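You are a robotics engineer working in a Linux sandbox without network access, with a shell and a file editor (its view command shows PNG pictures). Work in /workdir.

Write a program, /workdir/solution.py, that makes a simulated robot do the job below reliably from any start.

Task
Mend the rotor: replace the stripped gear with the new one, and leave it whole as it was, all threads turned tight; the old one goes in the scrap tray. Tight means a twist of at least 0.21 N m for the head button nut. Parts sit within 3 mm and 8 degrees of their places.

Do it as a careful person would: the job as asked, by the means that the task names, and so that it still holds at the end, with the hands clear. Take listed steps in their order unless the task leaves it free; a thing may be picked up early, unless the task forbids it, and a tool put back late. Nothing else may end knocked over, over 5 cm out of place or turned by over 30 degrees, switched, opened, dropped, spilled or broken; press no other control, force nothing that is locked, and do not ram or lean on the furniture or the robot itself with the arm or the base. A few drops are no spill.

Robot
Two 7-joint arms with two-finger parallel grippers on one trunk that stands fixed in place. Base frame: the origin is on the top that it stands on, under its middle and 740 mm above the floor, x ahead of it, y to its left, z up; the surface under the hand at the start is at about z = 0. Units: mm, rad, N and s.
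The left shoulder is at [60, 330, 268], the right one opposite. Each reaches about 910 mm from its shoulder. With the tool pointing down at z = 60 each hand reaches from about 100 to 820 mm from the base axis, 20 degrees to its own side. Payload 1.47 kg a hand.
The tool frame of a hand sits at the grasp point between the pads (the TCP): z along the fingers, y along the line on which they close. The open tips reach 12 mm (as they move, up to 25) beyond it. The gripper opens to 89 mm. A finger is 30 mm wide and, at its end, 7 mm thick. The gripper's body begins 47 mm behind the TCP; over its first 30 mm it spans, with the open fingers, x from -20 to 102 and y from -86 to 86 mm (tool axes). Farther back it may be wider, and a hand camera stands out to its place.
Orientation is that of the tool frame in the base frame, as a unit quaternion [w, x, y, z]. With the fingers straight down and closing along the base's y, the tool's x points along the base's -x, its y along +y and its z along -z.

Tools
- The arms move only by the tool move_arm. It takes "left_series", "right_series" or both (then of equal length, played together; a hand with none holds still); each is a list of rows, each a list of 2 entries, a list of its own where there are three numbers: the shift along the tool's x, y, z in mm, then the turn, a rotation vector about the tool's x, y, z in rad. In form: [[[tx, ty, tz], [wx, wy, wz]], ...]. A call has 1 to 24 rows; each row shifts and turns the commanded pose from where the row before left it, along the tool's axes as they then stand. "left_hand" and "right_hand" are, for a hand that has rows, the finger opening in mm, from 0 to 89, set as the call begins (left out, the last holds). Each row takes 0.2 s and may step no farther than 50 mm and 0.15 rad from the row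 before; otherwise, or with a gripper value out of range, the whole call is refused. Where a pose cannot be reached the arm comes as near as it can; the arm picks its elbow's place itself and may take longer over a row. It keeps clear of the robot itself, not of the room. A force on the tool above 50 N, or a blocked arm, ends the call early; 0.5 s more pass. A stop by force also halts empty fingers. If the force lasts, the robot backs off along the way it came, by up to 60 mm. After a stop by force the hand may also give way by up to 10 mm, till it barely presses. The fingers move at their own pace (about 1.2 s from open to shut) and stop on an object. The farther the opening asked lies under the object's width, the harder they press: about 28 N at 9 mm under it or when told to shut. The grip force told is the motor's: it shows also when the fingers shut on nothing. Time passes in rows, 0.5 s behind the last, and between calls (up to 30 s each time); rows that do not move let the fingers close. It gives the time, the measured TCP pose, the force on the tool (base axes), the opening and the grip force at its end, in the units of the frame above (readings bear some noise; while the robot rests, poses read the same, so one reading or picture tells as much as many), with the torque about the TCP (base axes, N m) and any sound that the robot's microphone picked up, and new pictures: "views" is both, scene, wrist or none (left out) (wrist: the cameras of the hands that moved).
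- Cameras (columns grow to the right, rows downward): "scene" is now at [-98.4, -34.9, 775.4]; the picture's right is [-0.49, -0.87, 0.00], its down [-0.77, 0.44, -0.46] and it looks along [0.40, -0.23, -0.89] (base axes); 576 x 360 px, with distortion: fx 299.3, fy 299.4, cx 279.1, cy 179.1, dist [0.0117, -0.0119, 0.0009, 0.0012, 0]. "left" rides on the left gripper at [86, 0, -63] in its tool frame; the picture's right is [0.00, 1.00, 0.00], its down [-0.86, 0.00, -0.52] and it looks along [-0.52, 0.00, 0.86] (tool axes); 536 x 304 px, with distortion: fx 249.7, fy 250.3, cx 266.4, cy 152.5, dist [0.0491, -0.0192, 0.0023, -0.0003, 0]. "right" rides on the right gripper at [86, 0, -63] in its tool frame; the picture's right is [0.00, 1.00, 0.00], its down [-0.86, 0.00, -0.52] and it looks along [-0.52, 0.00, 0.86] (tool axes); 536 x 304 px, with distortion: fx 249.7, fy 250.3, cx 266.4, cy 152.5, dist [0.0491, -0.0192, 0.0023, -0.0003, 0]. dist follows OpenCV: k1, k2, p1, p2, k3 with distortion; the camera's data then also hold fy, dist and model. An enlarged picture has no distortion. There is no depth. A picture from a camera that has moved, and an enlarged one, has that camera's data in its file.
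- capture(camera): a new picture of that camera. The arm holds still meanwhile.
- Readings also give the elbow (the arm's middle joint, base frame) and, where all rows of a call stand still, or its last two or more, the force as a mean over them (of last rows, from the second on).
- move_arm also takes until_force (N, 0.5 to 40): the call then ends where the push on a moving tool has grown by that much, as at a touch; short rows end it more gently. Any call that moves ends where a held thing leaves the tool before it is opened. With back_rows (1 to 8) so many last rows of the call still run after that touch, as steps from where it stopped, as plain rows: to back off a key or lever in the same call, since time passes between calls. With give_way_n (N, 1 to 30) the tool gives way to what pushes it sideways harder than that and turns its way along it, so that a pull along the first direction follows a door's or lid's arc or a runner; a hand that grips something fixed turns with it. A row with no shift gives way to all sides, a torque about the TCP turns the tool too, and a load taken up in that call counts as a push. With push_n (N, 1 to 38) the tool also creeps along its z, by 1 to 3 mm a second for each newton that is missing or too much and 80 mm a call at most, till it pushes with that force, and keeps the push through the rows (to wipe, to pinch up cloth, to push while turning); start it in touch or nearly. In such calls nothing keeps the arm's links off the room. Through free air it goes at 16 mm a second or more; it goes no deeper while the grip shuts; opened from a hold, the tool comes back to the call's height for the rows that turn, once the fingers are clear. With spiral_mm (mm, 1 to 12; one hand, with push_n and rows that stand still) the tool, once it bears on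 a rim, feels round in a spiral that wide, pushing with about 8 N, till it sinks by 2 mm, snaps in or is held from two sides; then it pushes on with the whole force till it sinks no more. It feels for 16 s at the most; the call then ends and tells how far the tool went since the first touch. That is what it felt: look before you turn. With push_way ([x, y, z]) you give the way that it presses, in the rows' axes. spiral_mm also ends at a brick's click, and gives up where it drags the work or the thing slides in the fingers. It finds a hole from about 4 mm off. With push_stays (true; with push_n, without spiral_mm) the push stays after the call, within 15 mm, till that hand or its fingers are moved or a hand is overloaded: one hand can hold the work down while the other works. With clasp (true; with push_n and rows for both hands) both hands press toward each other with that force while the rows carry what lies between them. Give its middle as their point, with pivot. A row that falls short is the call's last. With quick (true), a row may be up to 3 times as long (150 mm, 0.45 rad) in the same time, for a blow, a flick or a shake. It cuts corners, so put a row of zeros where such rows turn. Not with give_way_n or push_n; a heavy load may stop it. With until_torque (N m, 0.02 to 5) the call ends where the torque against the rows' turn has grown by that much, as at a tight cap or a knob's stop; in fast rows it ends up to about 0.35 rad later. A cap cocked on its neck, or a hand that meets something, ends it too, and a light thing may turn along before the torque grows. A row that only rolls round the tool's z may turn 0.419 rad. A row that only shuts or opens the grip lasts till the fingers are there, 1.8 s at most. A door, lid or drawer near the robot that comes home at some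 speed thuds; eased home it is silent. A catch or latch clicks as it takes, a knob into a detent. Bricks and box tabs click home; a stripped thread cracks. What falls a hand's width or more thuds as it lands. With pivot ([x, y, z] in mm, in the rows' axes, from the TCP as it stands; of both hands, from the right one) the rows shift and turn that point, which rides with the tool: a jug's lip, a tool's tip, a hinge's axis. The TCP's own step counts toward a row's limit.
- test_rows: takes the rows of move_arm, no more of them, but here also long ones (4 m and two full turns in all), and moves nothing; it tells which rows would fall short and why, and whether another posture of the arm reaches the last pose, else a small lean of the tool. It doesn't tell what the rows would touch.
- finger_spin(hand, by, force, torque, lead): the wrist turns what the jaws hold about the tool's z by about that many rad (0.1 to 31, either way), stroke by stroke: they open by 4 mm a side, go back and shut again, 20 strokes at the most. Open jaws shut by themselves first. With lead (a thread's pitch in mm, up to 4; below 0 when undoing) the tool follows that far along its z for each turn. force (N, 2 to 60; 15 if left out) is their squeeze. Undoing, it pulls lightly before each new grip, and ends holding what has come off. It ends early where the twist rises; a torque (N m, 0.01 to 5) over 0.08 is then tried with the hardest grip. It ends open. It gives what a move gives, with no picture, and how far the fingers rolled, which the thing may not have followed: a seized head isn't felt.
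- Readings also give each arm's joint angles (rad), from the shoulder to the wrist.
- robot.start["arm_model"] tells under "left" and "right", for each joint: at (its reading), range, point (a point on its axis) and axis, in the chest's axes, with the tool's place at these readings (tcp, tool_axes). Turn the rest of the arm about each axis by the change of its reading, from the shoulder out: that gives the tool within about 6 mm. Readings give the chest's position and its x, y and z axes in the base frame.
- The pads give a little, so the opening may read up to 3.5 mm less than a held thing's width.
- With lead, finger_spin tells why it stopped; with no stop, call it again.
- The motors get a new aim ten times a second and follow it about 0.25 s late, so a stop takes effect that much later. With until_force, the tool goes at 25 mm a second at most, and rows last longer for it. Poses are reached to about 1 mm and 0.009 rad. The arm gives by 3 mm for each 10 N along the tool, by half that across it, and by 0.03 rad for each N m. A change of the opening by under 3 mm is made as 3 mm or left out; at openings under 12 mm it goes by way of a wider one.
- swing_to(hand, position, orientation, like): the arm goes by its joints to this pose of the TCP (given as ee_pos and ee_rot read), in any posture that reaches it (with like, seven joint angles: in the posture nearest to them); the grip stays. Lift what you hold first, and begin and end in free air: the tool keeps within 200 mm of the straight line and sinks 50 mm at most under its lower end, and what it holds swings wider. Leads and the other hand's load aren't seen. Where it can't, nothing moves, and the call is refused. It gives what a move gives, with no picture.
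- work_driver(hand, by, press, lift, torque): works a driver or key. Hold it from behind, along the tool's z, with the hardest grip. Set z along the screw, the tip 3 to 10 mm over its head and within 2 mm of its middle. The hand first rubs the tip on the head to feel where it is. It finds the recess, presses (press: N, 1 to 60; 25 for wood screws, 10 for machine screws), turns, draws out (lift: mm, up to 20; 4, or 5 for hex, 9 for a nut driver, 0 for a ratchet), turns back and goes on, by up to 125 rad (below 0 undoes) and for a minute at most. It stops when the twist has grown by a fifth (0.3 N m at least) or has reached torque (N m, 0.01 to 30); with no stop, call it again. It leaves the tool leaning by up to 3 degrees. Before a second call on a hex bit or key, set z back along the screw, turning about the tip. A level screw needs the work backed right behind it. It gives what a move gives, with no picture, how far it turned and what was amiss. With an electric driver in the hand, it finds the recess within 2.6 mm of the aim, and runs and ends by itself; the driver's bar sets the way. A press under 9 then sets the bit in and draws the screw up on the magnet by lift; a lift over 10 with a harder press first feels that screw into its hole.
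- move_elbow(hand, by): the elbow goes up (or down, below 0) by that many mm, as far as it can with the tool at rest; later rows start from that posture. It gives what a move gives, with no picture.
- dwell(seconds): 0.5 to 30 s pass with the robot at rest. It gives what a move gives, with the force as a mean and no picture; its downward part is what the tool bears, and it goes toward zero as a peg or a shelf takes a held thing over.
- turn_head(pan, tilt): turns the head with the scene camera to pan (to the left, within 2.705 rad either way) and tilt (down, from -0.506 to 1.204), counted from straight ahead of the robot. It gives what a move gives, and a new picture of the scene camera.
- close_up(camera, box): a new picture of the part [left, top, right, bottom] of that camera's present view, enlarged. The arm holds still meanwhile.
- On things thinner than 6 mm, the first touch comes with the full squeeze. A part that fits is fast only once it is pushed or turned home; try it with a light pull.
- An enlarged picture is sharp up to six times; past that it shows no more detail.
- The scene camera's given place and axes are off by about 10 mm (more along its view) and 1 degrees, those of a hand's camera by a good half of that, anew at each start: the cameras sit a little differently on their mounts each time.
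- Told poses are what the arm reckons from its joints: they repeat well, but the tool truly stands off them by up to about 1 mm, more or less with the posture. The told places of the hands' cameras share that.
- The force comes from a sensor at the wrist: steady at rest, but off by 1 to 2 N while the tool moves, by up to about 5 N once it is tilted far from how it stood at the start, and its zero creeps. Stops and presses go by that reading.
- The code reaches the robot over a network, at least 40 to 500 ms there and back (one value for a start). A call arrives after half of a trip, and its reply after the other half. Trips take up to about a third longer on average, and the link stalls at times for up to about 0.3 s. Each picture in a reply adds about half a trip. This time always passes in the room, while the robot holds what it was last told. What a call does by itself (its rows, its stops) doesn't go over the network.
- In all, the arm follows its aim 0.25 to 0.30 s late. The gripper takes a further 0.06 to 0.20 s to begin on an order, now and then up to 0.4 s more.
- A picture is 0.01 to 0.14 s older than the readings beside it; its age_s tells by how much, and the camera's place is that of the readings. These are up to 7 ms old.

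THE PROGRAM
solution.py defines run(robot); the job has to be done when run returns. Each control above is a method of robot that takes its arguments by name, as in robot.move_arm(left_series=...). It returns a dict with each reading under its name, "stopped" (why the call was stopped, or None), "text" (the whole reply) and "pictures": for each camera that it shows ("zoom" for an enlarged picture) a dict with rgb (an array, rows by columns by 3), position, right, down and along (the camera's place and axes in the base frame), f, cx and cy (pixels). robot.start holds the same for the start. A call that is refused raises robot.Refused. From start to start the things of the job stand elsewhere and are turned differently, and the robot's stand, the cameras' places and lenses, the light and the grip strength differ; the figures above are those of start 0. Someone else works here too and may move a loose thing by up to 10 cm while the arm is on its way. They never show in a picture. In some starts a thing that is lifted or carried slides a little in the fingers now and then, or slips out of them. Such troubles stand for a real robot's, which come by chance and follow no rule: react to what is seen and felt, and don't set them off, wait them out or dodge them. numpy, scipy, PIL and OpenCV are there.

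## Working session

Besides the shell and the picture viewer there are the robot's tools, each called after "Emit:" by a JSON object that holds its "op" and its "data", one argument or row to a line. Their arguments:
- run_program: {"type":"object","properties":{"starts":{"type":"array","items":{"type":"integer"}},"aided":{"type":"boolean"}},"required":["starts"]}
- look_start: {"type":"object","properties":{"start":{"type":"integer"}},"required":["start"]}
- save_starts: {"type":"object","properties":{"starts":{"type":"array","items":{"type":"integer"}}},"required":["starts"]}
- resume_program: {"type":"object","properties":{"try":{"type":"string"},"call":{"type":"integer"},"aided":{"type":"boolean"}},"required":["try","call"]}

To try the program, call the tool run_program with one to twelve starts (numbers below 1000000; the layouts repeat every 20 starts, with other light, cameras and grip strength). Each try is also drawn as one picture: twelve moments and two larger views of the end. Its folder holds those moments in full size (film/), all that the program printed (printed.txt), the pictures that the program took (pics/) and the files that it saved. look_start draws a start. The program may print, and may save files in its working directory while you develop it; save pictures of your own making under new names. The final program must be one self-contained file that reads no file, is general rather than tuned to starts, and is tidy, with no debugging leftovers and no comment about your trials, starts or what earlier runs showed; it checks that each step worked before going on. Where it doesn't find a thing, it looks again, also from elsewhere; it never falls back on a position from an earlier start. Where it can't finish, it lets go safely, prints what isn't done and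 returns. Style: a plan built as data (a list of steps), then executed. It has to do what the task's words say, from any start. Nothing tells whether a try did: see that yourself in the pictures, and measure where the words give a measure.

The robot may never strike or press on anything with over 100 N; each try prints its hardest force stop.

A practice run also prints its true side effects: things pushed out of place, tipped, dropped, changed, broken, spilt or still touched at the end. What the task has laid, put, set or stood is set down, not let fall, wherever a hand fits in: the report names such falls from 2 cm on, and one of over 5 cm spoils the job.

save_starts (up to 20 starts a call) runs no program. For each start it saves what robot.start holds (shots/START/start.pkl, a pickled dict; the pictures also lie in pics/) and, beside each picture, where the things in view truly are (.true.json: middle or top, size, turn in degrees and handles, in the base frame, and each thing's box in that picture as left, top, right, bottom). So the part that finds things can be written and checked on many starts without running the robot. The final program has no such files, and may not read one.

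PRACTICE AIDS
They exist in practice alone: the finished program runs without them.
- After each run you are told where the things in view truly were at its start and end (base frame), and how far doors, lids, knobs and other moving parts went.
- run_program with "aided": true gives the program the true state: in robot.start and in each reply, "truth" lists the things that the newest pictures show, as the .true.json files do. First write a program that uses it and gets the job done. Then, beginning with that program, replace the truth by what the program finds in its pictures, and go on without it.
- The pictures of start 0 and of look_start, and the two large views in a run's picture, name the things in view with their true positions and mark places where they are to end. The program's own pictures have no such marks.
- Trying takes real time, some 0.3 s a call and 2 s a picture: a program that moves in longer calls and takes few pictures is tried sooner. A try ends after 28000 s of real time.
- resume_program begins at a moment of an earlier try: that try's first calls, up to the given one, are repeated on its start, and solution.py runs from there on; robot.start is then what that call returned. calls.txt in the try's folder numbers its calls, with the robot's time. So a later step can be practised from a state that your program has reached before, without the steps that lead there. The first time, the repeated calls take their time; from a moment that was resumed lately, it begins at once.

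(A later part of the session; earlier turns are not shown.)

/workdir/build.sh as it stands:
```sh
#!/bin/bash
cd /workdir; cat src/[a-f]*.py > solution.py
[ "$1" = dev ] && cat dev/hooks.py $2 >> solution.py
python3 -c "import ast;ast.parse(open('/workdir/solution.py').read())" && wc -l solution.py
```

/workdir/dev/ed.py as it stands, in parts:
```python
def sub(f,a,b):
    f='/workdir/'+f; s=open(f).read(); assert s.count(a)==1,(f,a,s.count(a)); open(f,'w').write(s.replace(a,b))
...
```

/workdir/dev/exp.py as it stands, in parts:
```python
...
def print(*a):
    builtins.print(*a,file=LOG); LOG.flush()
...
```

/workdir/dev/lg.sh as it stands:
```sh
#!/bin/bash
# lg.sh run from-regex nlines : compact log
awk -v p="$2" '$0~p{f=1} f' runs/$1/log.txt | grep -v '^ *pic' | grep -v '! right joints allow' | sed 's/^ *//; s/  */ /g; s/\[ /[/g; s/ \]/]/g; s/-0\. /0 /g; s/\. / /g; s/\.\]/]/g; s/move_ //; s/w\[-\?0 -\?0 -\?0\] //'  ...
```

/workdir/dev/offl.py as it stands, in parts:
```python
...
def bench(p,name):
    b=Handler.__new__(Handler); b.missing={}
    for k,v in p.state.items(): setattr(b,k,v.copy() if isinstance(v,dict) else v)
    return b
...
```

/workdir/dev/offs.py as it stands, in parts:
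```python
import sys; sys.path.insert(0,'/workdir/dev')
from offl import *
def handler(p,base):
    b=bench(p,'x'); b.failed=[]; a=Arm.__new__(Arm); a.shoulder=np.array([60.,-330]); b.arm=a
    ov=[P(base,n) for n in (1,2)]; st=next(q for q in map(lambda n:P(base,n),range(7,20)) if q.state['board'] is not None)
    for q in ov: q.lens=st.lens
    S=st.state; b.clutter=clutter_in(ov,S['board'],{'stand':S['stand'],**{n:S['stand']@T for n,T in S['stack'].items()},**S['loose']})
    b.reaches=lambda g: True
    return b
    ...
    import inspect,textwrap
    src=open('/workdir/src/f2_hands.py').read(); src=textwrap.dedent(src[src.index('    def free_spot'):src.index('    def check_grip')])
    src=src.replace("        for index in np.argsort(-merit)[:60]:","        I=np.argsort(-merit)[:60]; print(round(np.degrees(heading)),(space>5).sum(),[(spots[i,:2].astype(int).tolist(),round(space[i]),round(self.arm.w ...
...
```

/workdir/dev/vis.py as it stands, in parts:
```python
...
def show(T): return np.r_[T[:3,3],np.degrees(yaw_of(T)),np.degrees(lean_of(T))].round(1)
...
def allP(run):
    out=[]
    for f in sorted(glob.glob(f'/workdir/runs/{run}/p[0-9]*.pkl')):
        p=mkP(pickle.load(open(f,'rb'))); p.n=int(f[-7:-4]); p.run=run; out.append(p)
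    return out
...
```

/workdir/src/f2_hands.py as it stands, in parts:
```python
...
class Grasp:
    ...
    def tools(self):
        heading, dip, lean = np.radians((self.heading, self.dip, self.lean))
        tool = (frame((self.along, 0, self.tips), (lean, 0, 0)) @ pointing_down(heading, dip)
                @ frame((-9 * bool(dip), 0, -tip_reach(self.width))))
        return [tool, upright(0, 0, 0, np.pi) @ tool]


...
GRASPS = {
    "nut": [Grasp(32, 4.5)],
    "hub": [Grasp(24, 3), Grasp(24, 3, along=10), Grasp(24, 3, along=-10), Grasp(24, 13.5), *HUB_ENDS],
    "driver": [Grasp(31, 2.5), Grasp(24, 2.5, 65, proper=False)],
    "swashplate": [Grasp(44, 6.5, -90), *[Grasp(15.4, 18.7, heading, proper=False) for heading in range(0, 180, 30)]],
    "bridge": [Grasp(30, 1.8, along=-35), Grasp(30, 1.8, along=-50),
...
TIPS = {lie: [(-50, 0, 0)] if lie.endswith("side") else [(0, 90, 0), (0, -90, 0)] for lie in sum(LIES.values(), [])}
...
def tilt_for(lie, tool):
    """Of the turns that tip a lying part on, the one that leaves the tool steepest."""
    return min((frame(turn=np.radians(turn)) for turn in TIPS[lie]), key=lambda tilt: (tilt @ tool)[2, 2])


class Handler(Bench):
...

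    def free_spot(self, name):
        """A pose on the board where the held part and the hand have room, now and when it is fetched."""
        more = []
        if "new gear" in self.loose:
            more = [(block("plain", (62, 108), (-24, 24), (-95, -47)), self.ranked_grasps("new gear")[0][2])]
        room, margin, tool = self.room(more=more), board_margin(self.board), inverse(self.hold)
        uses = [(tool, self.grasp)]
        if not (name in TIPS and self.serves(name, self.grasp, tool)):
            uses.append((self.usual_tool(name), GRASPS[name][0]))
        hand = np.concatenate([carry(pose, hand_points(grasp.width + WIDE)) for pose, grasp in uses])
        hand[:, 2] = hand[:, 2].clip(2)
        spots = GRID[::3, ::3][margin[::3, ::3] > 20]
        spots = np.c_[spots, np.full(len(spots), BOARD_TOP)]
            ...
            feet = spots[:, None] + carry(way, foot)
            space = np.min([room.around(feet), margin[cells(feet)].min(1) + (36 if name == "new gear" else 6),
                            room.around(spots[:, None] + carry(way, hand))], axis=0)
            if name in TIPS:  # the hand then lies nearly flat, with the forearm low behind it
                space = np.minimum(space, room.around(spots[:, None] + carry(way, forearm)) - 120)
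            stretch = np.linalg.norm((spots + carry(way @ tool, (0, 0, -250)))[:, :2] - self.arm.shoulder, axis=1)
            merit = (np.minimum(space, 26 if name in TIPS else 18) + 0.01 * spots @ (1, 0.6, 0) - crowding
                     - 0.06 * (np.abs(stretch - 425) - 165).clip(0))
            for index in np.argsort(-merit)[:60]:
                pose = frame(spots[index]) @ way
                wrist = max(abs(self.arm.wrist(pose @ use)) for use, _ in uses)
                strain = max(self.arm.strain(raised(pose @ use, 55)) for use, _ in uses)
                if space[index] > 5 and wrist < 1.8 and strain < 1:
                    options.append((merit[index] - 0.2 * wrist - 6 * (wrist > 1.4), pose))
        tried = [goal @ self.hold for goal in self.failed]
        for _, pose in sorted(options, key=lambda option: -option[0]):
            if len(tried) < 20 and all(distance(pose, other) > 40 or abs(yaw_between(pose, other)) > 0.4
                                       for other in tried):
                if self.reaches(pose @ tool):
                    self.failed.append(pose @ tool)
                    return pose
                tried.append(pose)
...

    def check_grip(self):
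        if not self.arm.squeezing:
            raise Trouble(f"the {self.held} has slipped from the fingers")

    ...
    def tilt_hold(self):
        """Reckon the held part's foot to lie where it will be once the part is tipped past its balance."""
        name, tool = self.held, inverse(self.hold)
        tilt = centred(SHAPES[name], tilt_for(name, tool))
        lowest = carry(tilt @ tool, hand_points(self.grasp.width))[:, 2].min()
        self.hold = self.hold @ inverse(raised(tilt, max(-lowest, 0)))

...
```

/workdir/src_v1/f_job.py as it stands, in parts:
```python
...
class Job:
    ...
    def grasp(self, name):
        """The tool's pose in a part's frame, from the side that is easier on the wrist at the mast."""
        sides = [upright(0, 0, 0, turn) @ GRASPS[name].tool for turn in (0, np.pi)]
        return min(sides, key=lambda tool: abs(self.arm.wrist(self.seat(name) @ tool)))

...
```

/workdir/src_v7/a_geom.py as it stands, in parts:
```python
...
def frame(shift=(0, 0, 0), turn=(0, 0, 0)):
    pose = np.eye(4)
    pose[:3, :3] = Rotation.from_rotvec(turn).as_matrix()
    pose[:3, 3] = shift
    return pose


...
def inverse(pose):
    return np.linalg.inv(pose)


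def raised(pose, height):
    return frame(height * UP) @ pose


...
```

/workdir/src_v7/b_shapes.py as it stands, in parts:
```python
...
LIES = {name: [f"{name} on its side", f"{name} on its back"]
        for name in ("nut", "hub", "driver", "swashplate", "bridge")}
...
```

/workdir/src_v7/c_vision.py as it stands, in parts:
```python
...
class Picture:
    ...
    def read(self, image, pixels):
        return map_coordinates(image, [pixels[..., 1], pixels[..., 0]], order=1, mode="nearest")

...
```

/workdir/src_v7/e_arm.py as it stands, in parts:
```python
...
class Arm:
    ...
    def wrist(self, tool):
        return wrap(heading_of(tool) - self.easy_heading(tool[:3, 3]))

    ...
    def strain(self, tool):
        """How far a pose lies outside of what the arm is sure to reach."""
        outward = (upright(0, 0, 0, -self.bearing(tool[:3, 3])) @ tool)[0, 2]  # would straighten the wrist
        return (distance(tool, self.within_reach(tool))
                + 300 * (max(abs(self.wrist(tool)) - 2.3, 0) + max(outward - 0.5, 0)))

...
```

```bash
cd /workdir && dev/lg.sh 055_start142 "> set_aside hub" 120 170 | grep -v "^fit\|^DRIFT" | head -90
```

```text
> set_aside hub
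> get_hold hub
> take_off hub
> over_mast hub [0 0 28.3 180 180]
#83 t170.6 n4 d[-0.2 -0.9 -161.1] p[376.6,163.8,240.1] F[0.4,-0.1,0.1] Mz0.0 gap43.6/0.1 q[1.0,0.4,-0.0,1.5,0.0,1.3,-0.1] 
#84 t171.5 n1 d[0.4 0 0] p[377.3,165.0,240.0] F[0.3,-0.4,0.0] Mz0.01 gap43.6/0.0 q[1.0,0.4,-0.0,1.5,0.0,1.3,-0.1] 
#85 t174.5 n8 d[-342.6 -16.1 0.2] w[-0.01 0 -0.57] {'right_hand': 38.0} p[268.4,-164.6,241.1] F[0.3,-0.2,0.0] Mz0.0 gap37.6/0.2 q[0.9,-0.8,-0.2,2.6,-0.1,1.3,-0.8] 
#86 t176.2 n1 d[-0.5 0.3 0.3] p[268.0,-165.5,239.9] F[0.5,-0.4,0.0] Mz0.0 gap37.6/0.1 q[0.9,-0.8,-0.2,2.6,-0.1,1.3,-0.8] 
> rotor_in_place
#87 t176.2 close_up 
< rotor_in_place True 
> reach_down hub [269.6 -165.9 162.8 92.9 180]
#88 t180.3 n2 d[0 0.7 77.2] {'until_force': 5} p[268.3,-165.8,163.1] F[0.4,-0.2,0.3] Mz0.01 gap37.6/0.1 q[0.9,-0.7,-0.2,2.8,-0.2,1.0,-0.8] 
< reach_down True 
#89 t183.2 n8 d[0 0 0] {'give_way_n': 2,'right_hand': 13.0} p[269.1,-166.0,162.8] F[0.4,-0.4,0.3] Mz0.01 gap24.1/27.2 q[0.9,-0.7,-0.2,2.8,-0.2,1.0,-0.8] 
> draw_off
#90 t185.5 n1 d[0 0.1 -41] {'until_force': 9} p[268.1,-166.1,204.3] F[0.5,-0.5,-1.4] Mz0.0 gap24.1/27.9 q[0.9,-0.7,-0.2,2.7,-0.1,1.2,-0.8] 
~ hub [268 -166 176 -87] tilt 0
< draw_off held hub [268.6 -166 176 -87.1 0] err [0.6 0 -0] -0.1
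< take_off held hub [268.6 -166 176 -87.1 0] err [0.6 0 -0] -0.1
< get_hold held hub [268.6 -166 176 -87.1 0] err [0.6 0 -0] -0.1
> free_spot hub
#91 t185.5 test_rows cpu2.2
< free_spot [390 62 9 -104.9 0] held hub [268.6 -166 176 -87.1 0] err [0.6 0 -0] -0.1
> set_down [390 62 9 -104.9 0]
> carry_to [389.5 62 80.3 75 179.8]
#92 t188.7 n1 d[0 0 0] {'hand': 'right','by': 200} p[268.2,-166.1,204.2] F[0.4,-0.4,-1.4] Mz0.0 gap24.1/27.9 q[0.9,-0.7,-0.2,2.7,-0.1,1.2,-0.8] 
! right hand out of reach, approached as far as the arm can: row 1
#93 t190.7 n19 d[237.7 97.4 123.7] w[0 0 0.31] p[310.0,-88.3,211.5] F[0.4,0.2,0.5] Mz0.0 gap12.3/0.0 q[0.9,-0.4,-0.1,2.5,-0.1,1.1,-0.7] STOP stopped in row 6 (right hand)
~ driver [269 -166 117 -108] tilt 0; hub [339 -45 9 -73] tilt 81
RAISED Trouble('stopped in row 6 (right hand): the held thing left the tool; the commanded pose is now the measured one')
RAISED Trouble('stopped in row 6 (right hand): the held thing left the tool; the commanded pose is now the measured one')
RAISED Trouble('stopped in row 6 (right hand): the held thing left the tool; the commanded pose is now the measured one')
> recover hub
#94 t192.2 n4 d[0 0 0] p[310.2,-88.2,211.7] F[0.2,-0.4,-0.2] Mz0.0 gap12.3/0.1 q[0.9,-0.4,-0.1,2.5,-0.1,1.1,-0.7] 
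~ hub [341 -44 9 -73] tilt 90
#95 t193.2 n2 d[-0.1 0 -28.5] p[309.9,-88.2,240.3] F[0.4,-0.6,-0.2] Mz0.0 gap12.3/0.1 q[0.9,-0.4,-0.1,2.4,-0.1,1.2,-0.7] 
> find_on_mast hub
#96 t196.7 n14 d[-49.4 59.8 -26.5] w[-0.07 0.08 1.85] p[305.9,-179.1,265.8] F[0.2,-0.7,-0.1] Mz0.01 gap12.3/0.0 q[0.4,-0.7,0.1,2.5,0.0,1.3,0.9] 
#97 t196.7 close_up 
#98 t200.6 n15 d[-3.7 -54.9 -0.3] w[0.15 0 -1.99] p[266.0,-127.6,265.7] F[0.4,-0.3,-0.3] Mz0.0 gap12.3/0.1 q[1.0,-0.7,-0.2,2.5,-0.1,1.3,-0.8] 
#99 t200.6 close_up 
< find_on_mast False 
> identify hub
#100 t202.5 n1 d[0 0 0] {'hand': 'right','by': 200} p[266.0,-127.6,265.6] F[0.4,-0.4,-0.3] Mz0.0 gap12.3/0.0 q[1.0,-0.7,-0.2,2.5,-0.1,1.3,-0.8] 
! right hand out of reach, approached as far as the arm can: row 1
#101 t205.8 n13 d[94.6 55.2 -27.9] w[-0.21 0.12 1.58] p[375.9,-83.6,306.5] F[0.3,-0.1,0.3] Mz0.0 gap12.3/0.1 q[0.6,-0.4,0.1,2.2,-0.1,1.1,0.7] 
#102 t205.8 close_up 
> spot hub
< spot [340 -43.3 9 -72.6 0] 
#103 t208.5 n7 d[16.3 2.9 68.7] w[-0.08 -0.17 0.77] p[399.4,-92.5,240.1] F[0.5,-0.3,0.1] Mz0.0 gap12.3/0.1 q[0.5,-0.2,0.1,2.2,0.0,1.1,1.3] 
#104 t209.3 n1 d[-0.3 0 14] p[398.7,-93.4,226.4] F[0.3,-0.6,-0.6] Mz0.01 gap12.3/0.0 q[0.5,-0.2,0.1,2.2,0.0,1.1,1.3] 
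#105 t209.3 close_up 
#106 t210.4 n1 d[0.3 0 -14] p[398.5,-93.2,240.6] F[0.3,-0.2,-0.1] Mz0.0 gap12.3/0.0 q[0.5,-0.2,0.1,2.2,0.0,1.1,1.3] 
#107 t213.2 n11 d[-6.6 -95.3 -0.2] w[0.04 0 -1.5] p[393.3,12.2,240.2] F[0.4,-0.5,0.1] Mz0.01 gap12.3/0.0 q[0.6,0.0,0.2,2.0,0.0,1.1,-0.0] 
#108 t214.1 n1 d[-0.3 0 14] p[394.0,12.2,227.0] F[0.4,-0.2,-0.2] Mz0.0 gap12.3/0.1 q[0.6,0.0,0.2,2.0,-0.0,1.1,0.0] 
#109 t214.1 close_up 
#110 t215.2 n1 d[0.3 0 -13.8] p[393.5,11.5,240.0] F[0.4,-0.5,-0.4] Mz-0.01 gap12.3/0.2 q[0.6,0.0,0.2,2.0,0.0,1.1,0.0] 
#111 t218.0 n11 d[-6.6 -95.3 -0.2] w[0.04 0 -1.5] p[288.8,14.0,239.7] F[0.3,-0.4,-0.2] Mz0.0 gap12.3/0.1 q[0.7,-0.2,0.2,2.2,0.1,1.1,-1.4] 
#112 t218.9 n1 d[-0.3 0 14] p[288.9,13.8,225.4] F[0.7,-0.5,0.0] Mz0.0 gap12.3/0.0 q[0.7,-0.2,0.2,2.2,0.1,1.1,-1.4] 
#113 t218.9 close_up 
> make_out [340 -43.3 9 -72.6 0]
> spot hub [1 9 17 25 33 41 49] ([339.99 -43.3 8.99],50)
< spot [340.9 -43.9 11.4 -72.7 0] 
> settled hub [340.9 -43.9 11.4 -72.7 0]
< settled [340.7 -44.1 9 -72.7 0] 
support ['hub'] 17474 [340.7 -44.1 9 -72.7 0]
> spot hub on its side [1 9 17 25 33 41 49] ([339.99 -43.3 8.99],50)
< spot [340.8 -44 9.2 107.3 0] 
> settled hub on its side [340.8 -44 9.2 107.3 0]
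< settled [340.8 -44 9 107.3 0] 
support ['hub on its side'] 21119 [340.8 -44 9 107.3 0]
> settled hub on its side [340.8 -44 9.2 -72.7 0]
< settled [340.8 -44 9 -72.7 0] 
support ['hub on its side'] 21031 [340.8 -44 9 -72.7 0]
> spot hub on its back [1 9 17 25 33 41 49] ([339.99 -43.3 8.99],50)
< spot [341 -44 11.6 107.2 0] 
> settled hub on its back [341 -44 11.6 107.2 0]
< settled [340.7 -44.2 9 107.2 0] 
support ['hub on its back'] 17379 [340.7 -44.2 9 107.2 0]
< make_out (hub on its side,[340.8 -44 9 107.3 0]) 
```

View /workdir/runs/055_start142/film.png

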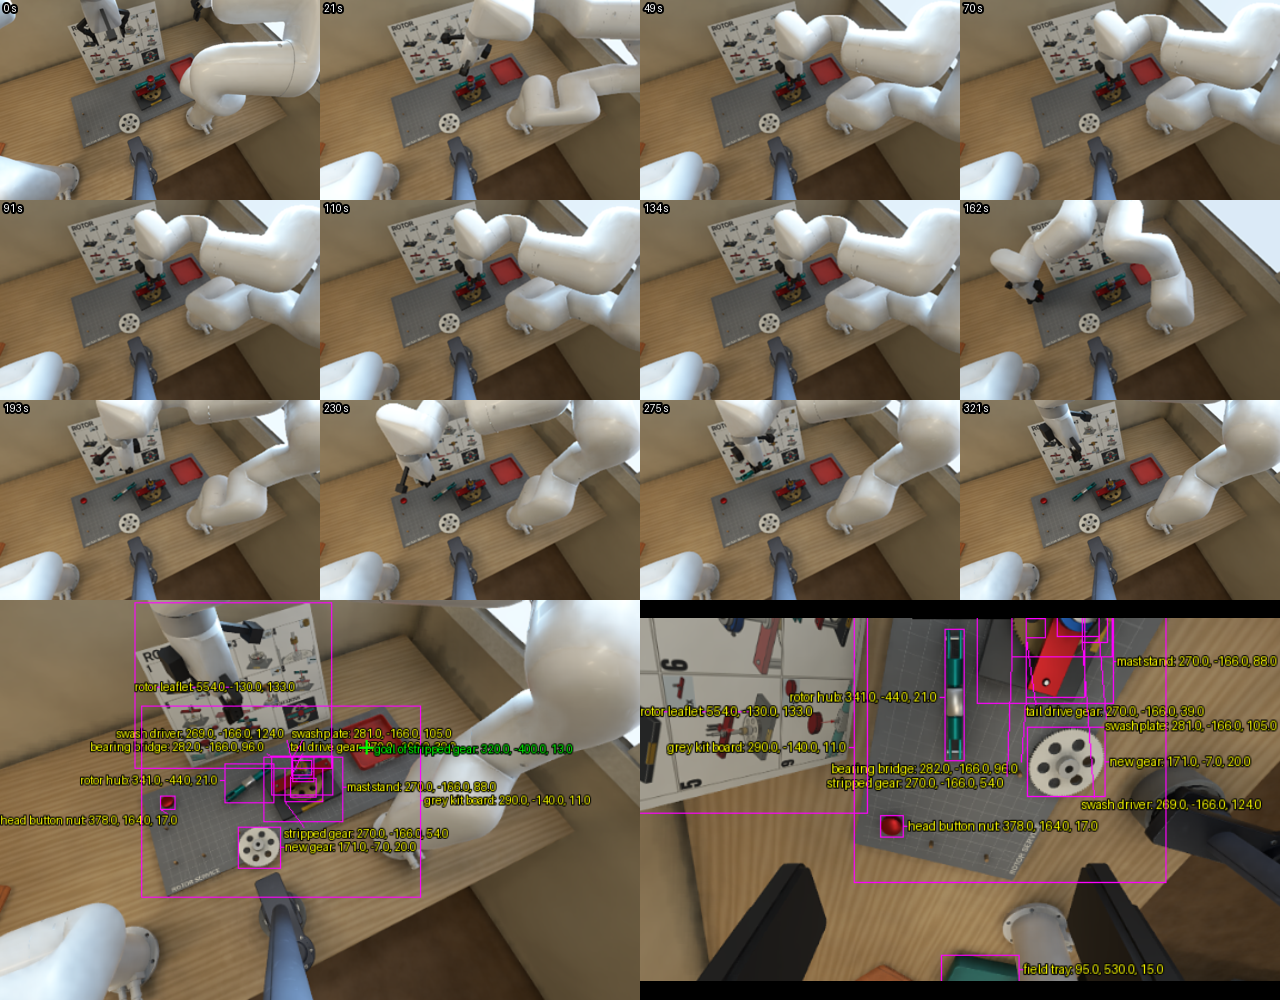

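```bash
cd /workdir && dev/lg.sh 055_start142 "> stand_up hub" 200 170 | grep -v "^fit\|^DRIFT" | head -50; cat > /tmp/t4.py <<'E'
import sys; sys.path.insert(0,'/workdir/dev')
from offs import *
import textwrap
run='055_start142'; n='hub on its side'
p=[q for q in allP(run) if n in q.state['loose']][-1]
for k in (0,1):
    b=handler(p,run); print({k:show(v) for k,v in b.loose.items()}); del b.loose[n]
    b.held=n; b.grasp=GRASPS[n][0]; b.hold=inverse(b.grasp.tools[k]); b.tilt_hold(); tool=inverse(b.hold); print(tool.round(2))
    src=open('/workdir/src/f2_hands.py').read(); src=textwrap.dedent(src[src.index('    def free_spot'):src.index('    def check_grip')])
    src=src.replace("        for index in np.argsort(-merit)[:60]:","        I=np.argsort(-merit)[:60]; print(round(np.degrees(heading)),(space>5).sum(),[(spots[i,:2].astype(int).tolist(),round(space[i]),round(self.arm.wrist(frame(spots[i])@way@tool),1),round(self.arm.strain(raised(frame(spots[i])@way@tool,55)))) for i in I[::29]]) if k==0 else 0\n        for index in I:")
    exec(src)
    try: print(show(free_spot(b,n)))
    except Trouble as e: print(e)
E
python3 /tmp/t4.py
```

```text
> stand_up hub
> take_properly hub on its side
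> get_hold hub on its side
> pick_up hub on its side
> locate hub on its side
#118 t238.8 n1 d[0 0 0] {'hand': 'right','by': 200} p[239.7,-70.0,392.2] F[0.4,-0.4,-0.2] Mz0.02 gap12.3/0.0 q[0.9,-0.7,0.2,2.2,-0.2,1.4,1.1] cpu1.9 
! right hand out of reach, approached as far as the arm can: row 1
#119 t240.4 n5 d[86.7 -27.7 190.2] w[-0.03 -0.18 0.1] p[380.6,-48.4,235.5] F[0.2,-0.3,0.1] Mz0.0 gap12.3/0.1 q[0.8,-0.2,0.0,2.3,-0.2,1.0,1.0] 
#120 t240.4 close_up 
#121 t243.9 n13 d[-3.7 -53.3 -0.7] w[0.35 0 -1.77] p[336.1,-5.8,235.5] F[0.5,-0.2,-0.1] Mz-0.01 gap12.3/0.0 q[1.1,-0.2,-0.3,2.3,0.1,1.0,-0.9] 
#122 t243.9 close_up 
> spot hub on its side [1 9 17 25 33 41 49] ([340.79 -44.03 9],70)
< spot [340.6 -43.8 7.9 107.3 0] 
> settled hub on its side [340.6 -43.8 7.9 107.3 0]
< settled [340.8 -43.8 9 107.3 0] 
< locate [340.8 -43.8 9 107.3 0] true [341.0, -44.0, 21.0] -73.0 tilt 90
> best_grasp hub on its side
#123 t243.9 test_rows cpu3.0
< best_grasp ([340.8 -43.8 9 107.3 0],G20,[340.8 -43.8 46.4 -72.7 180],34.0) 
#124 t252.4 n23 d[-3.4 25.9 -5.9] w[-0.29 -0.19 2.94] {'right_hand': 34.0} p[340.6,-43.8,240.1] F[0.1,-0.4,0.0] Mz0.0 gap33.5/0.1 q[0.7,-0.2,0.1,2.2,0.0,1.1,2.1] 
#125 t253.9 n4 d[0 0 148.6] {'right_hand': 34.0} p[340.9,-44.9,90.6] F[0.2,-0.5,-0.1] Mz0.0 gap33.5/0.0 q[0.7,0.0,0.1,2.5,-0.0,0.7,2.1] 
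#126 t254.8 n1 d[-0.3 0 0] p[341.0,-44.7,91.0] F[0.1,-0.5,-0.2] Mz0.01 gap33.5/0.1 q[0.7,0.0,0.1,2.5,-0.0,0.7,2.1] 
> still_there hub on its side
#127 t254.8 close_up 
< still_there True [340.8 -43.8 9 107.3 0] true [341.0, -44.0, 21.0] -73.0 tilt 90
> reach_down hub on its side [340.8 -43.8 46.4 -72.7 180]
#128 t257.6 n2 d[-0.1 0 45] {'until_force': 5} p[340.7,-44.1,46.1] F[0.3,-0.4,0.1] Mz0.01 gap33.5/0.1 q[0.7,0.1,0.1,2.5,-0.0,0.5,2.1] 
< reach_down True 
> still_there hub on its side
#129 t257.6 close_up 
< still_there True [340.8 -43.8 9 107.3 0] true [341.0, -44.0, 21.0] -73.0 tilt 90
#130 t259.3 n1 d[0 0 0] {'right_hand': 9.0} p[340.6,-44.2,46.1] F[0.0,-0.6,0.0] Mz0.0 gap20.0/28.1 q[0.7,0.1,0.1,2.5,-0.0,0.5,2.1] 
#131 t260.4 n2 d[0 0 -20] p[340.7,-43.6,66.1] F[0.2,-0.2,-1.3] Mz-0.01 gap20.0/27.6 q[0.7,0.1,0.1,2.5,-0.0,0.6,2.1] 
~ hub [341 -43 29 -73] tilt 90
< pick_up held hub on its side [340.5 -43.3 29 107.5 0.2] true [341.0, -43.0, 41.0] -73.0 tilt 90
< get_hold held hub on its side [340.5 -43.3 29 107.5 0.2] true [341.0, -43.0, 41.0] -73.0 tilt 90
< take_properly held hub on its side [340.5 -43.3 29 107.5 0.2] true [341.0, -43.0, 41.0] -73.0 tilt 90
> tilt_hold
< tilt_hold held hub on its side [329.2 -46.8 31.2 107.5 50.2] true [341.0, -43.0, 41.0] -73.0 tilt 90
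> leave
> free_spot hub on its side
RAISED Trouble('there is no room for the hub on its side')
RAISED Trouble('there is no room for the hub on its side')
RAISED Trouble('there is no room for the hub on its side')
RAISED Trouble('there is no room for the hub on its side')
> recover hub
#132 t264.4 n4 d[0 0 0] p[340.6,-43.9,65.9] F[0.3,-0.2,-1.2] Mz-0.01 gap20.0/27.5 q[0.7,0.1,0.1,2.5,-0.0,0.6,2.1] cpu2.5 
#133 t266.9 n9 d[0 0 -173.6] p[340.6,-44.0,239.5] F[0.3,-0.6,-1.3] Mz0.0 gap20.0/28.0 q[0.7,-0.2,0.1,2.3,0.0,1.1,2.0] 
~ hub [341 -44 203 -73] tilt 90
> leave
{'tray': array([ 319.6, -401.3,    7.7,    0.1,    0. ]), 'new gear': array([170.3,  -7.1,  10.4,  26.3,   0. ]), 'nut': array([ 377.7,  164.4,    9. , -119.7,    0. ]), 'hub on its side': array([340.8, -43.8,   9. , 107.3,   0. ])}
[[-1.   -0.    0.   -0.  ]
 [-0.    0.64 -0.77 19.44]
 [-0.   -0.77 -0.64 31.68]
 [ 0.    0.    0.    1.  ]]
90 45 [([402, 50], 13, np.float64(-2.4), 41), ([402, 14], 8, np.float64(-2.4), 34), ([396, 20], 2, np.float64(-2.4), 36)]
105 32 [([396, 14], 11, np.float64(-2.1), 45), ([402, 14], 5, np.float64(-2.1), 46), ([372, -22], 0, np.float64(-2.1), 47)]
120 21 [([378, 62], 13, np.float64(-2.0), 63), ([378, 86], 3, np.float64(-2.0), 61), ([360, 62], -2, np.float64(-2.0), 61)]
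135 0 [([372, 110], 4, np.float64(-1.7), 76), ([342, 80], -6, np.float64(-1.8), 76), ([330, 74], -8, np.float64(-1.8), 75)]
150 0 [([348, 134], -6, np.float64(-1.5), 80), ([336, 128], -13, np.float64(-1.6), 80), ([288, 92], -14, np.float64(-1.6), 80)]
165 0 [([354, 200], 2, np.float64(-1.3), 73), ([360, -76], -10, np.float64(-0.9), 35), ([330, 176], -16, np.float64(-1.3), 73)]
180 0 [([342, 194], -2, np.float64(-1.1), 51), ([342, 146], -7, np.float64(-1.0), 46), ([342, 182], -10, np.float64(-1.1), 49)]
195 0 [([294, 170], 2, np.float64(-0.8), 22), ([336, 98], -4, np.float64(-0.7), 0), ([336, -40], -4, np.float64(-0.5), 0)]
210 0 [([276, 188], -2, np.float64(-0.6), 0), ([282, 194], -8, np.float64(-0.6), 0), ([258, 152], -10, np.float64(-0.6), 0)]
225 0 [([240, 170], -4, np.float64(-0.4), 0), ([252, 188], -16, np.float64(-0.4), 0), ([252, 134], -18, np.float64(-0.4), 0)]
240 0 [([210, 164], -8, np.float64(-0.2), 0), ([192, 98], -22, np.float64(-0.2), 0), ([180, 86], -24, np.float64(-0.2), 0)]
255 0 [([192, 152], -11, np.float64(0.0), 0), ([192, 110], -25, np.float64(0.1), 0), ([216, -52], -34, np.float64(0.3), 0)]
270 0 [([186, 146], -10, np.float64(0.3), 0), ([180, 116], -25, np.float64(0.3), 0), ([174, -100], -36, np.float64(0.5), 0)]
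285 0 [([174, 140], -4, np.float64(0.5), 0), ([180, 104], -24, np.float64(0.6), 0), ([174, -100], -30, np.float64(0.8), 0)]
300 0 [([180, 110], -11, np.float64(0.8), 0), ([186, 56], -23, np.float64(0.9), 0), ([186, 86], -24, np.float64(0.8), 0)]
315 0 [([234, 170], -2, np.float64(1.1), 38), ([234, 182], -10, np.float64(1.1), 49), ([240, -16], -22, np.float64(1.3), 0)]
330 0 [([270, 182], 4, np.float64(1.4), 75), ([240, 20], -11, np.float64(1.5), 0), ([294, -46], -14, np.float64(1.7), 0)]
345 2 [([324, 140], 8, np.float64(1.8), 57), ([342, -64], -10, np.float64(2.1), 0), ([342, -4], -10, np.float64(2.0), 0)]
360 1 [([354, -58], 6, np.float64(2.4), 18), ([366, -64], -5, np.float64(2.4), 27), ([366, 8], -6, np.float64(2.3), 0)]
there is no room for the hub on its side
{'tray': array([ 319.6, -401.3,    7.7,    0.1,    0. ]), 'new gear': array([170.3,  -7.1,  10.4,  26.3,   0. ]), 'nut': array([ 377.7,  164.4,    9. , -119.7,    0. ]), 'hub on its side': array([340.8, -43.8,   9. , 107.3,   0. ])}
[[ 1.   -0.   -0.    0.  ]
 [-0.   -0.64 -0.77 19.44]
 [ 0.    0.77 -0.64 31.68]
 [ 0.    0.    0.    1.  ]]
there is no room for the hub on its side
```

```bash
cd /workdir && cp src/f2_hands.py /tmp/f2_old.py && python3 - <<'E'
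import sys; sys.path.insert(0,'dev')
from ed import *
sub('src/f2_hands.py','''        if "new gear" in self.loose:
            more''','''        if "new gear" in self.loose and name not in TIPS:
            more''')
E
cat > dev/rooms.py <<'E'
import sys; sys.path.insert(0,'/workdir/dev')
from offs import *
import textwrap
def get(f,nm):
    src=open(f).read(); src=textwrap.dedent(src[src.index('    def free_spot'):src.index('    def check_grip')]); exec(src.replace('def free_spot','def '+nm),globals()); return globals()[nm]
fs=[get(f,'f%d'%i) for i,f in enumerate(sys.argv[1].split(','))]
for run in sys.argv[2:]:
    ps=allP(run); base=handler(ps[10],run)
    for part in LIES:
        qs=[q for q in ps if q.state['held']==part]
        if not qs: continue
        for stage,q in (('off',qs[0]),('on',qs[-1])):
            for n in LIES[part]:
                g=GRASPS[n][0]; t=next(t for t in g.tools if (tilt_for(n,t)@t)[2,2]<0); out=[]
                for f in fs:
                    b=bench(q,'x'); b.failed=[]; b.arm=base.arm; b.clutter=base.clutter; b.reaches=base.reaches
                    b.held=n; b.grasp=g; b.hold=inverse(t); b.tilt_hold()
                    try:
                        r=f(b,n); T=r@inverse(b.hold); out.append((show(r)[[0,1,3]].round().tolist(),round(b.arm.wrist(T),1),round(b.arm.strain(raised(T,55)))))
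                    except Trouble as e: out.append(None)
                print(run,stage,n,'|',' | '.join(map(str,out)).replace('np.float64',''),flush=True)
E
(timeout 560 python3 dev/rooms.py /tmp/f2_old.py,src/f2_hands.py 055_start133 055_start137 055_start139 054_start122 > /tmp/r1.txt 2>&1 &
timeout 560 python3 dev/rooms.py /tmp/f2_old.py,src/f2_hands.py 055_start132 055_start138 055_start141 054_start127 > /tmp/r2.txt 2>&1 ; wait); cat /tmp/r1.txt /tmp/r2.txt | wc -l; grep -h None /tmp/r1.txt /tmp/r2.txt
```

```text
176
055_start133 off hub on its side | None | ([258.0, 116.0, -150.0], (-0.6), 0)
055_start133 off hub on its back | None | ([240.0, 68.0, -15.0], (1.8), 0)
055_start139 off hub on its side | None | ([270.0, 116.0, -150.0], (-0.6), 0)
055_start139 off hub on its back | None | ([210.0, 56.0, -30.0], (1.5), 0)
054_start122 off hub on its side | None | ([264.0, 122.0, -150.0], (-0.6), 0)
054_start122 off hub on its back | None | ([240.0, 68.0, -15.0], (1.8), 0)
055_start141 off hub on its side | None | ([270.0, 68.0, -15.0], (1.8), 0)
055_start141 off hub on its back | None | ([222.0, -34.0, -30.0], (1.6), 0)
```

```bash
cd /workdir && python3 - <<'E'
import sys; sys.path.insert(0,'dev')
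from ed import *
sub('src/f2_hands.py','''                if space[index] > 5 and wrist < 1.8 and strain < 1:
                    options.append((merit[index] - 0.2 * wrist - 6 * (wrist > 1.4), pose))''','''                awkward = 0.2 * wrist + 6 * (wrist > 1.4) + 60 * (wrist > 1.8 or strain > 1) + 0.3 * strain
                if space[index] > 5 and wrist < 2.3:
                    options.append((merit[index] - awkward, pose))''')
E
(timeout 570 python3 dev/rooms.py src/f2_hands.py 054_start121 054_start123 054_start124 054_start125 054_start126 054_start128 > /tmp/r1.txt 2>&1 &
timeout 570 python3 dev/rooms.py src/f2_hands.py 054_start129 054_start131 055_start130 055_start134 055_start135 055_start136 055_start140 > /tmp/r2.txt 2>&1 ; wait); cat /tmp/r1.txt /tmp/r2.txt | wc -l; grep -h None /tmp/r1.txt /tmp/r2.txt; grep -hv ", 0)$" /tmp/r1.txt /tmp/r2.txt; grep -hE "\(-?(1.9|2\.[0-9])\)" /tmp/r1.txt /tmp/r2.txt
```

```text
286
055_start140 off bridge on its back | ([276.0, 74.0, 180.0], (0.5), 1)
055_start140 on bridge on its back | ([276.0, 74.0, 180.0], (0.5), 1)
054_start126 off hub on its back | ([288.0, -22.0, -0.0], (2.2), 0)
054_start131 off hub on its back | ([276.0, -16.0, -0.0], (2.2), 0)
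```

```bash
cd /workdir && cp -r src src_v8 && cat dev/x_drop.py; ls dev; for d in runs/05[45]_*; do grep -l "left the tool\|slipped" $d/printed.txt; done | wc -l; grep -h "left the tool\|slipped" runs/0{3,4,5}*/printed.txt | cut -d: -f1 | sort | uniq -c | sort -rn
```

```text
# ---- dev experiment: lose the held part at random moments
import os as _os
_rng=np.random.default_rng(int.from_bytes(_os.urandom(4),'little')); _drops={}
_play=Arm.play
def _p(s,rows,gap=None,**o):
    j=_S.job
    if j is not None and s.side=='right' and j.held and s.squeezing and gap is None and not set(o)-{'until_force'} and _drops.get((j.held,_S.label[0]),0)<2 and sum(_drops.values())<7:
        rows=np.array(rows,float); w=np.linalg.norm(rows[:,:3],axis=1)
        hit=np.flatnonzero(_rng.random(len(rows))<w/1500)
        if len(hit):
            k=hit[0]; key=(j.held,_S.label[0]); g=s.gap; share=_rng.random()
            if not _play(s,np.vstack([rows[:k],share*rows[k:k+1]]),**o): return False
            _drops[key]=_drops.get(key,0)+1; _log('INJECT',key,_S.label[-1],_show(j.carried())); print('inject',j.held,_S.label[-1],j.carried()[:3,3].round())
            rest=np.vstack([(1-share)*rows[k:k+1],rows[k+1:k+2]]) if not o else [STILL]
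            _play(s,rest,g+6); _play(s,[STILL],g-11); s.stopped='INJECTED'; s.aim=s.pose
            return False
    return _play(s,rows,gap,**o)
Arm.play=_p
again.txt
base.py
dims.py
e1.py
e2.py
e3.py
e4.py
e5.py
e6.py
e7.py
ed.py
exp.py
fixstart.py
hooks.py
lg.sh
mkres.py
mont.py
off.py
offb.py
offl.py
offs.py
picio.py
qs.py
rooms.py
st4.py
vis.py
x_collar.py
x_drop.py
x_hub.py
x_res.py
x_tip.py
6
      7 set_aside nut
      7 mount swashplate
      6 set_aside hub
      5 set_aside bridge
      5 mount bridge
      4 set_aside swashplate
      3 again bridge
      2 start_thread nut
      2 set_aside driver
      2 set_aside collar
      2 scrap old gear
      2 mount new gear
      2 mount driver
      2 mount collar
      1 tumble swashplate stopped in row 19 (right hand)
      1 <run_path>.Trouble
```

```bash
cd /workdir && ./build.sh dev dev/x_drop.py
```

```text
1838 solution.py
```

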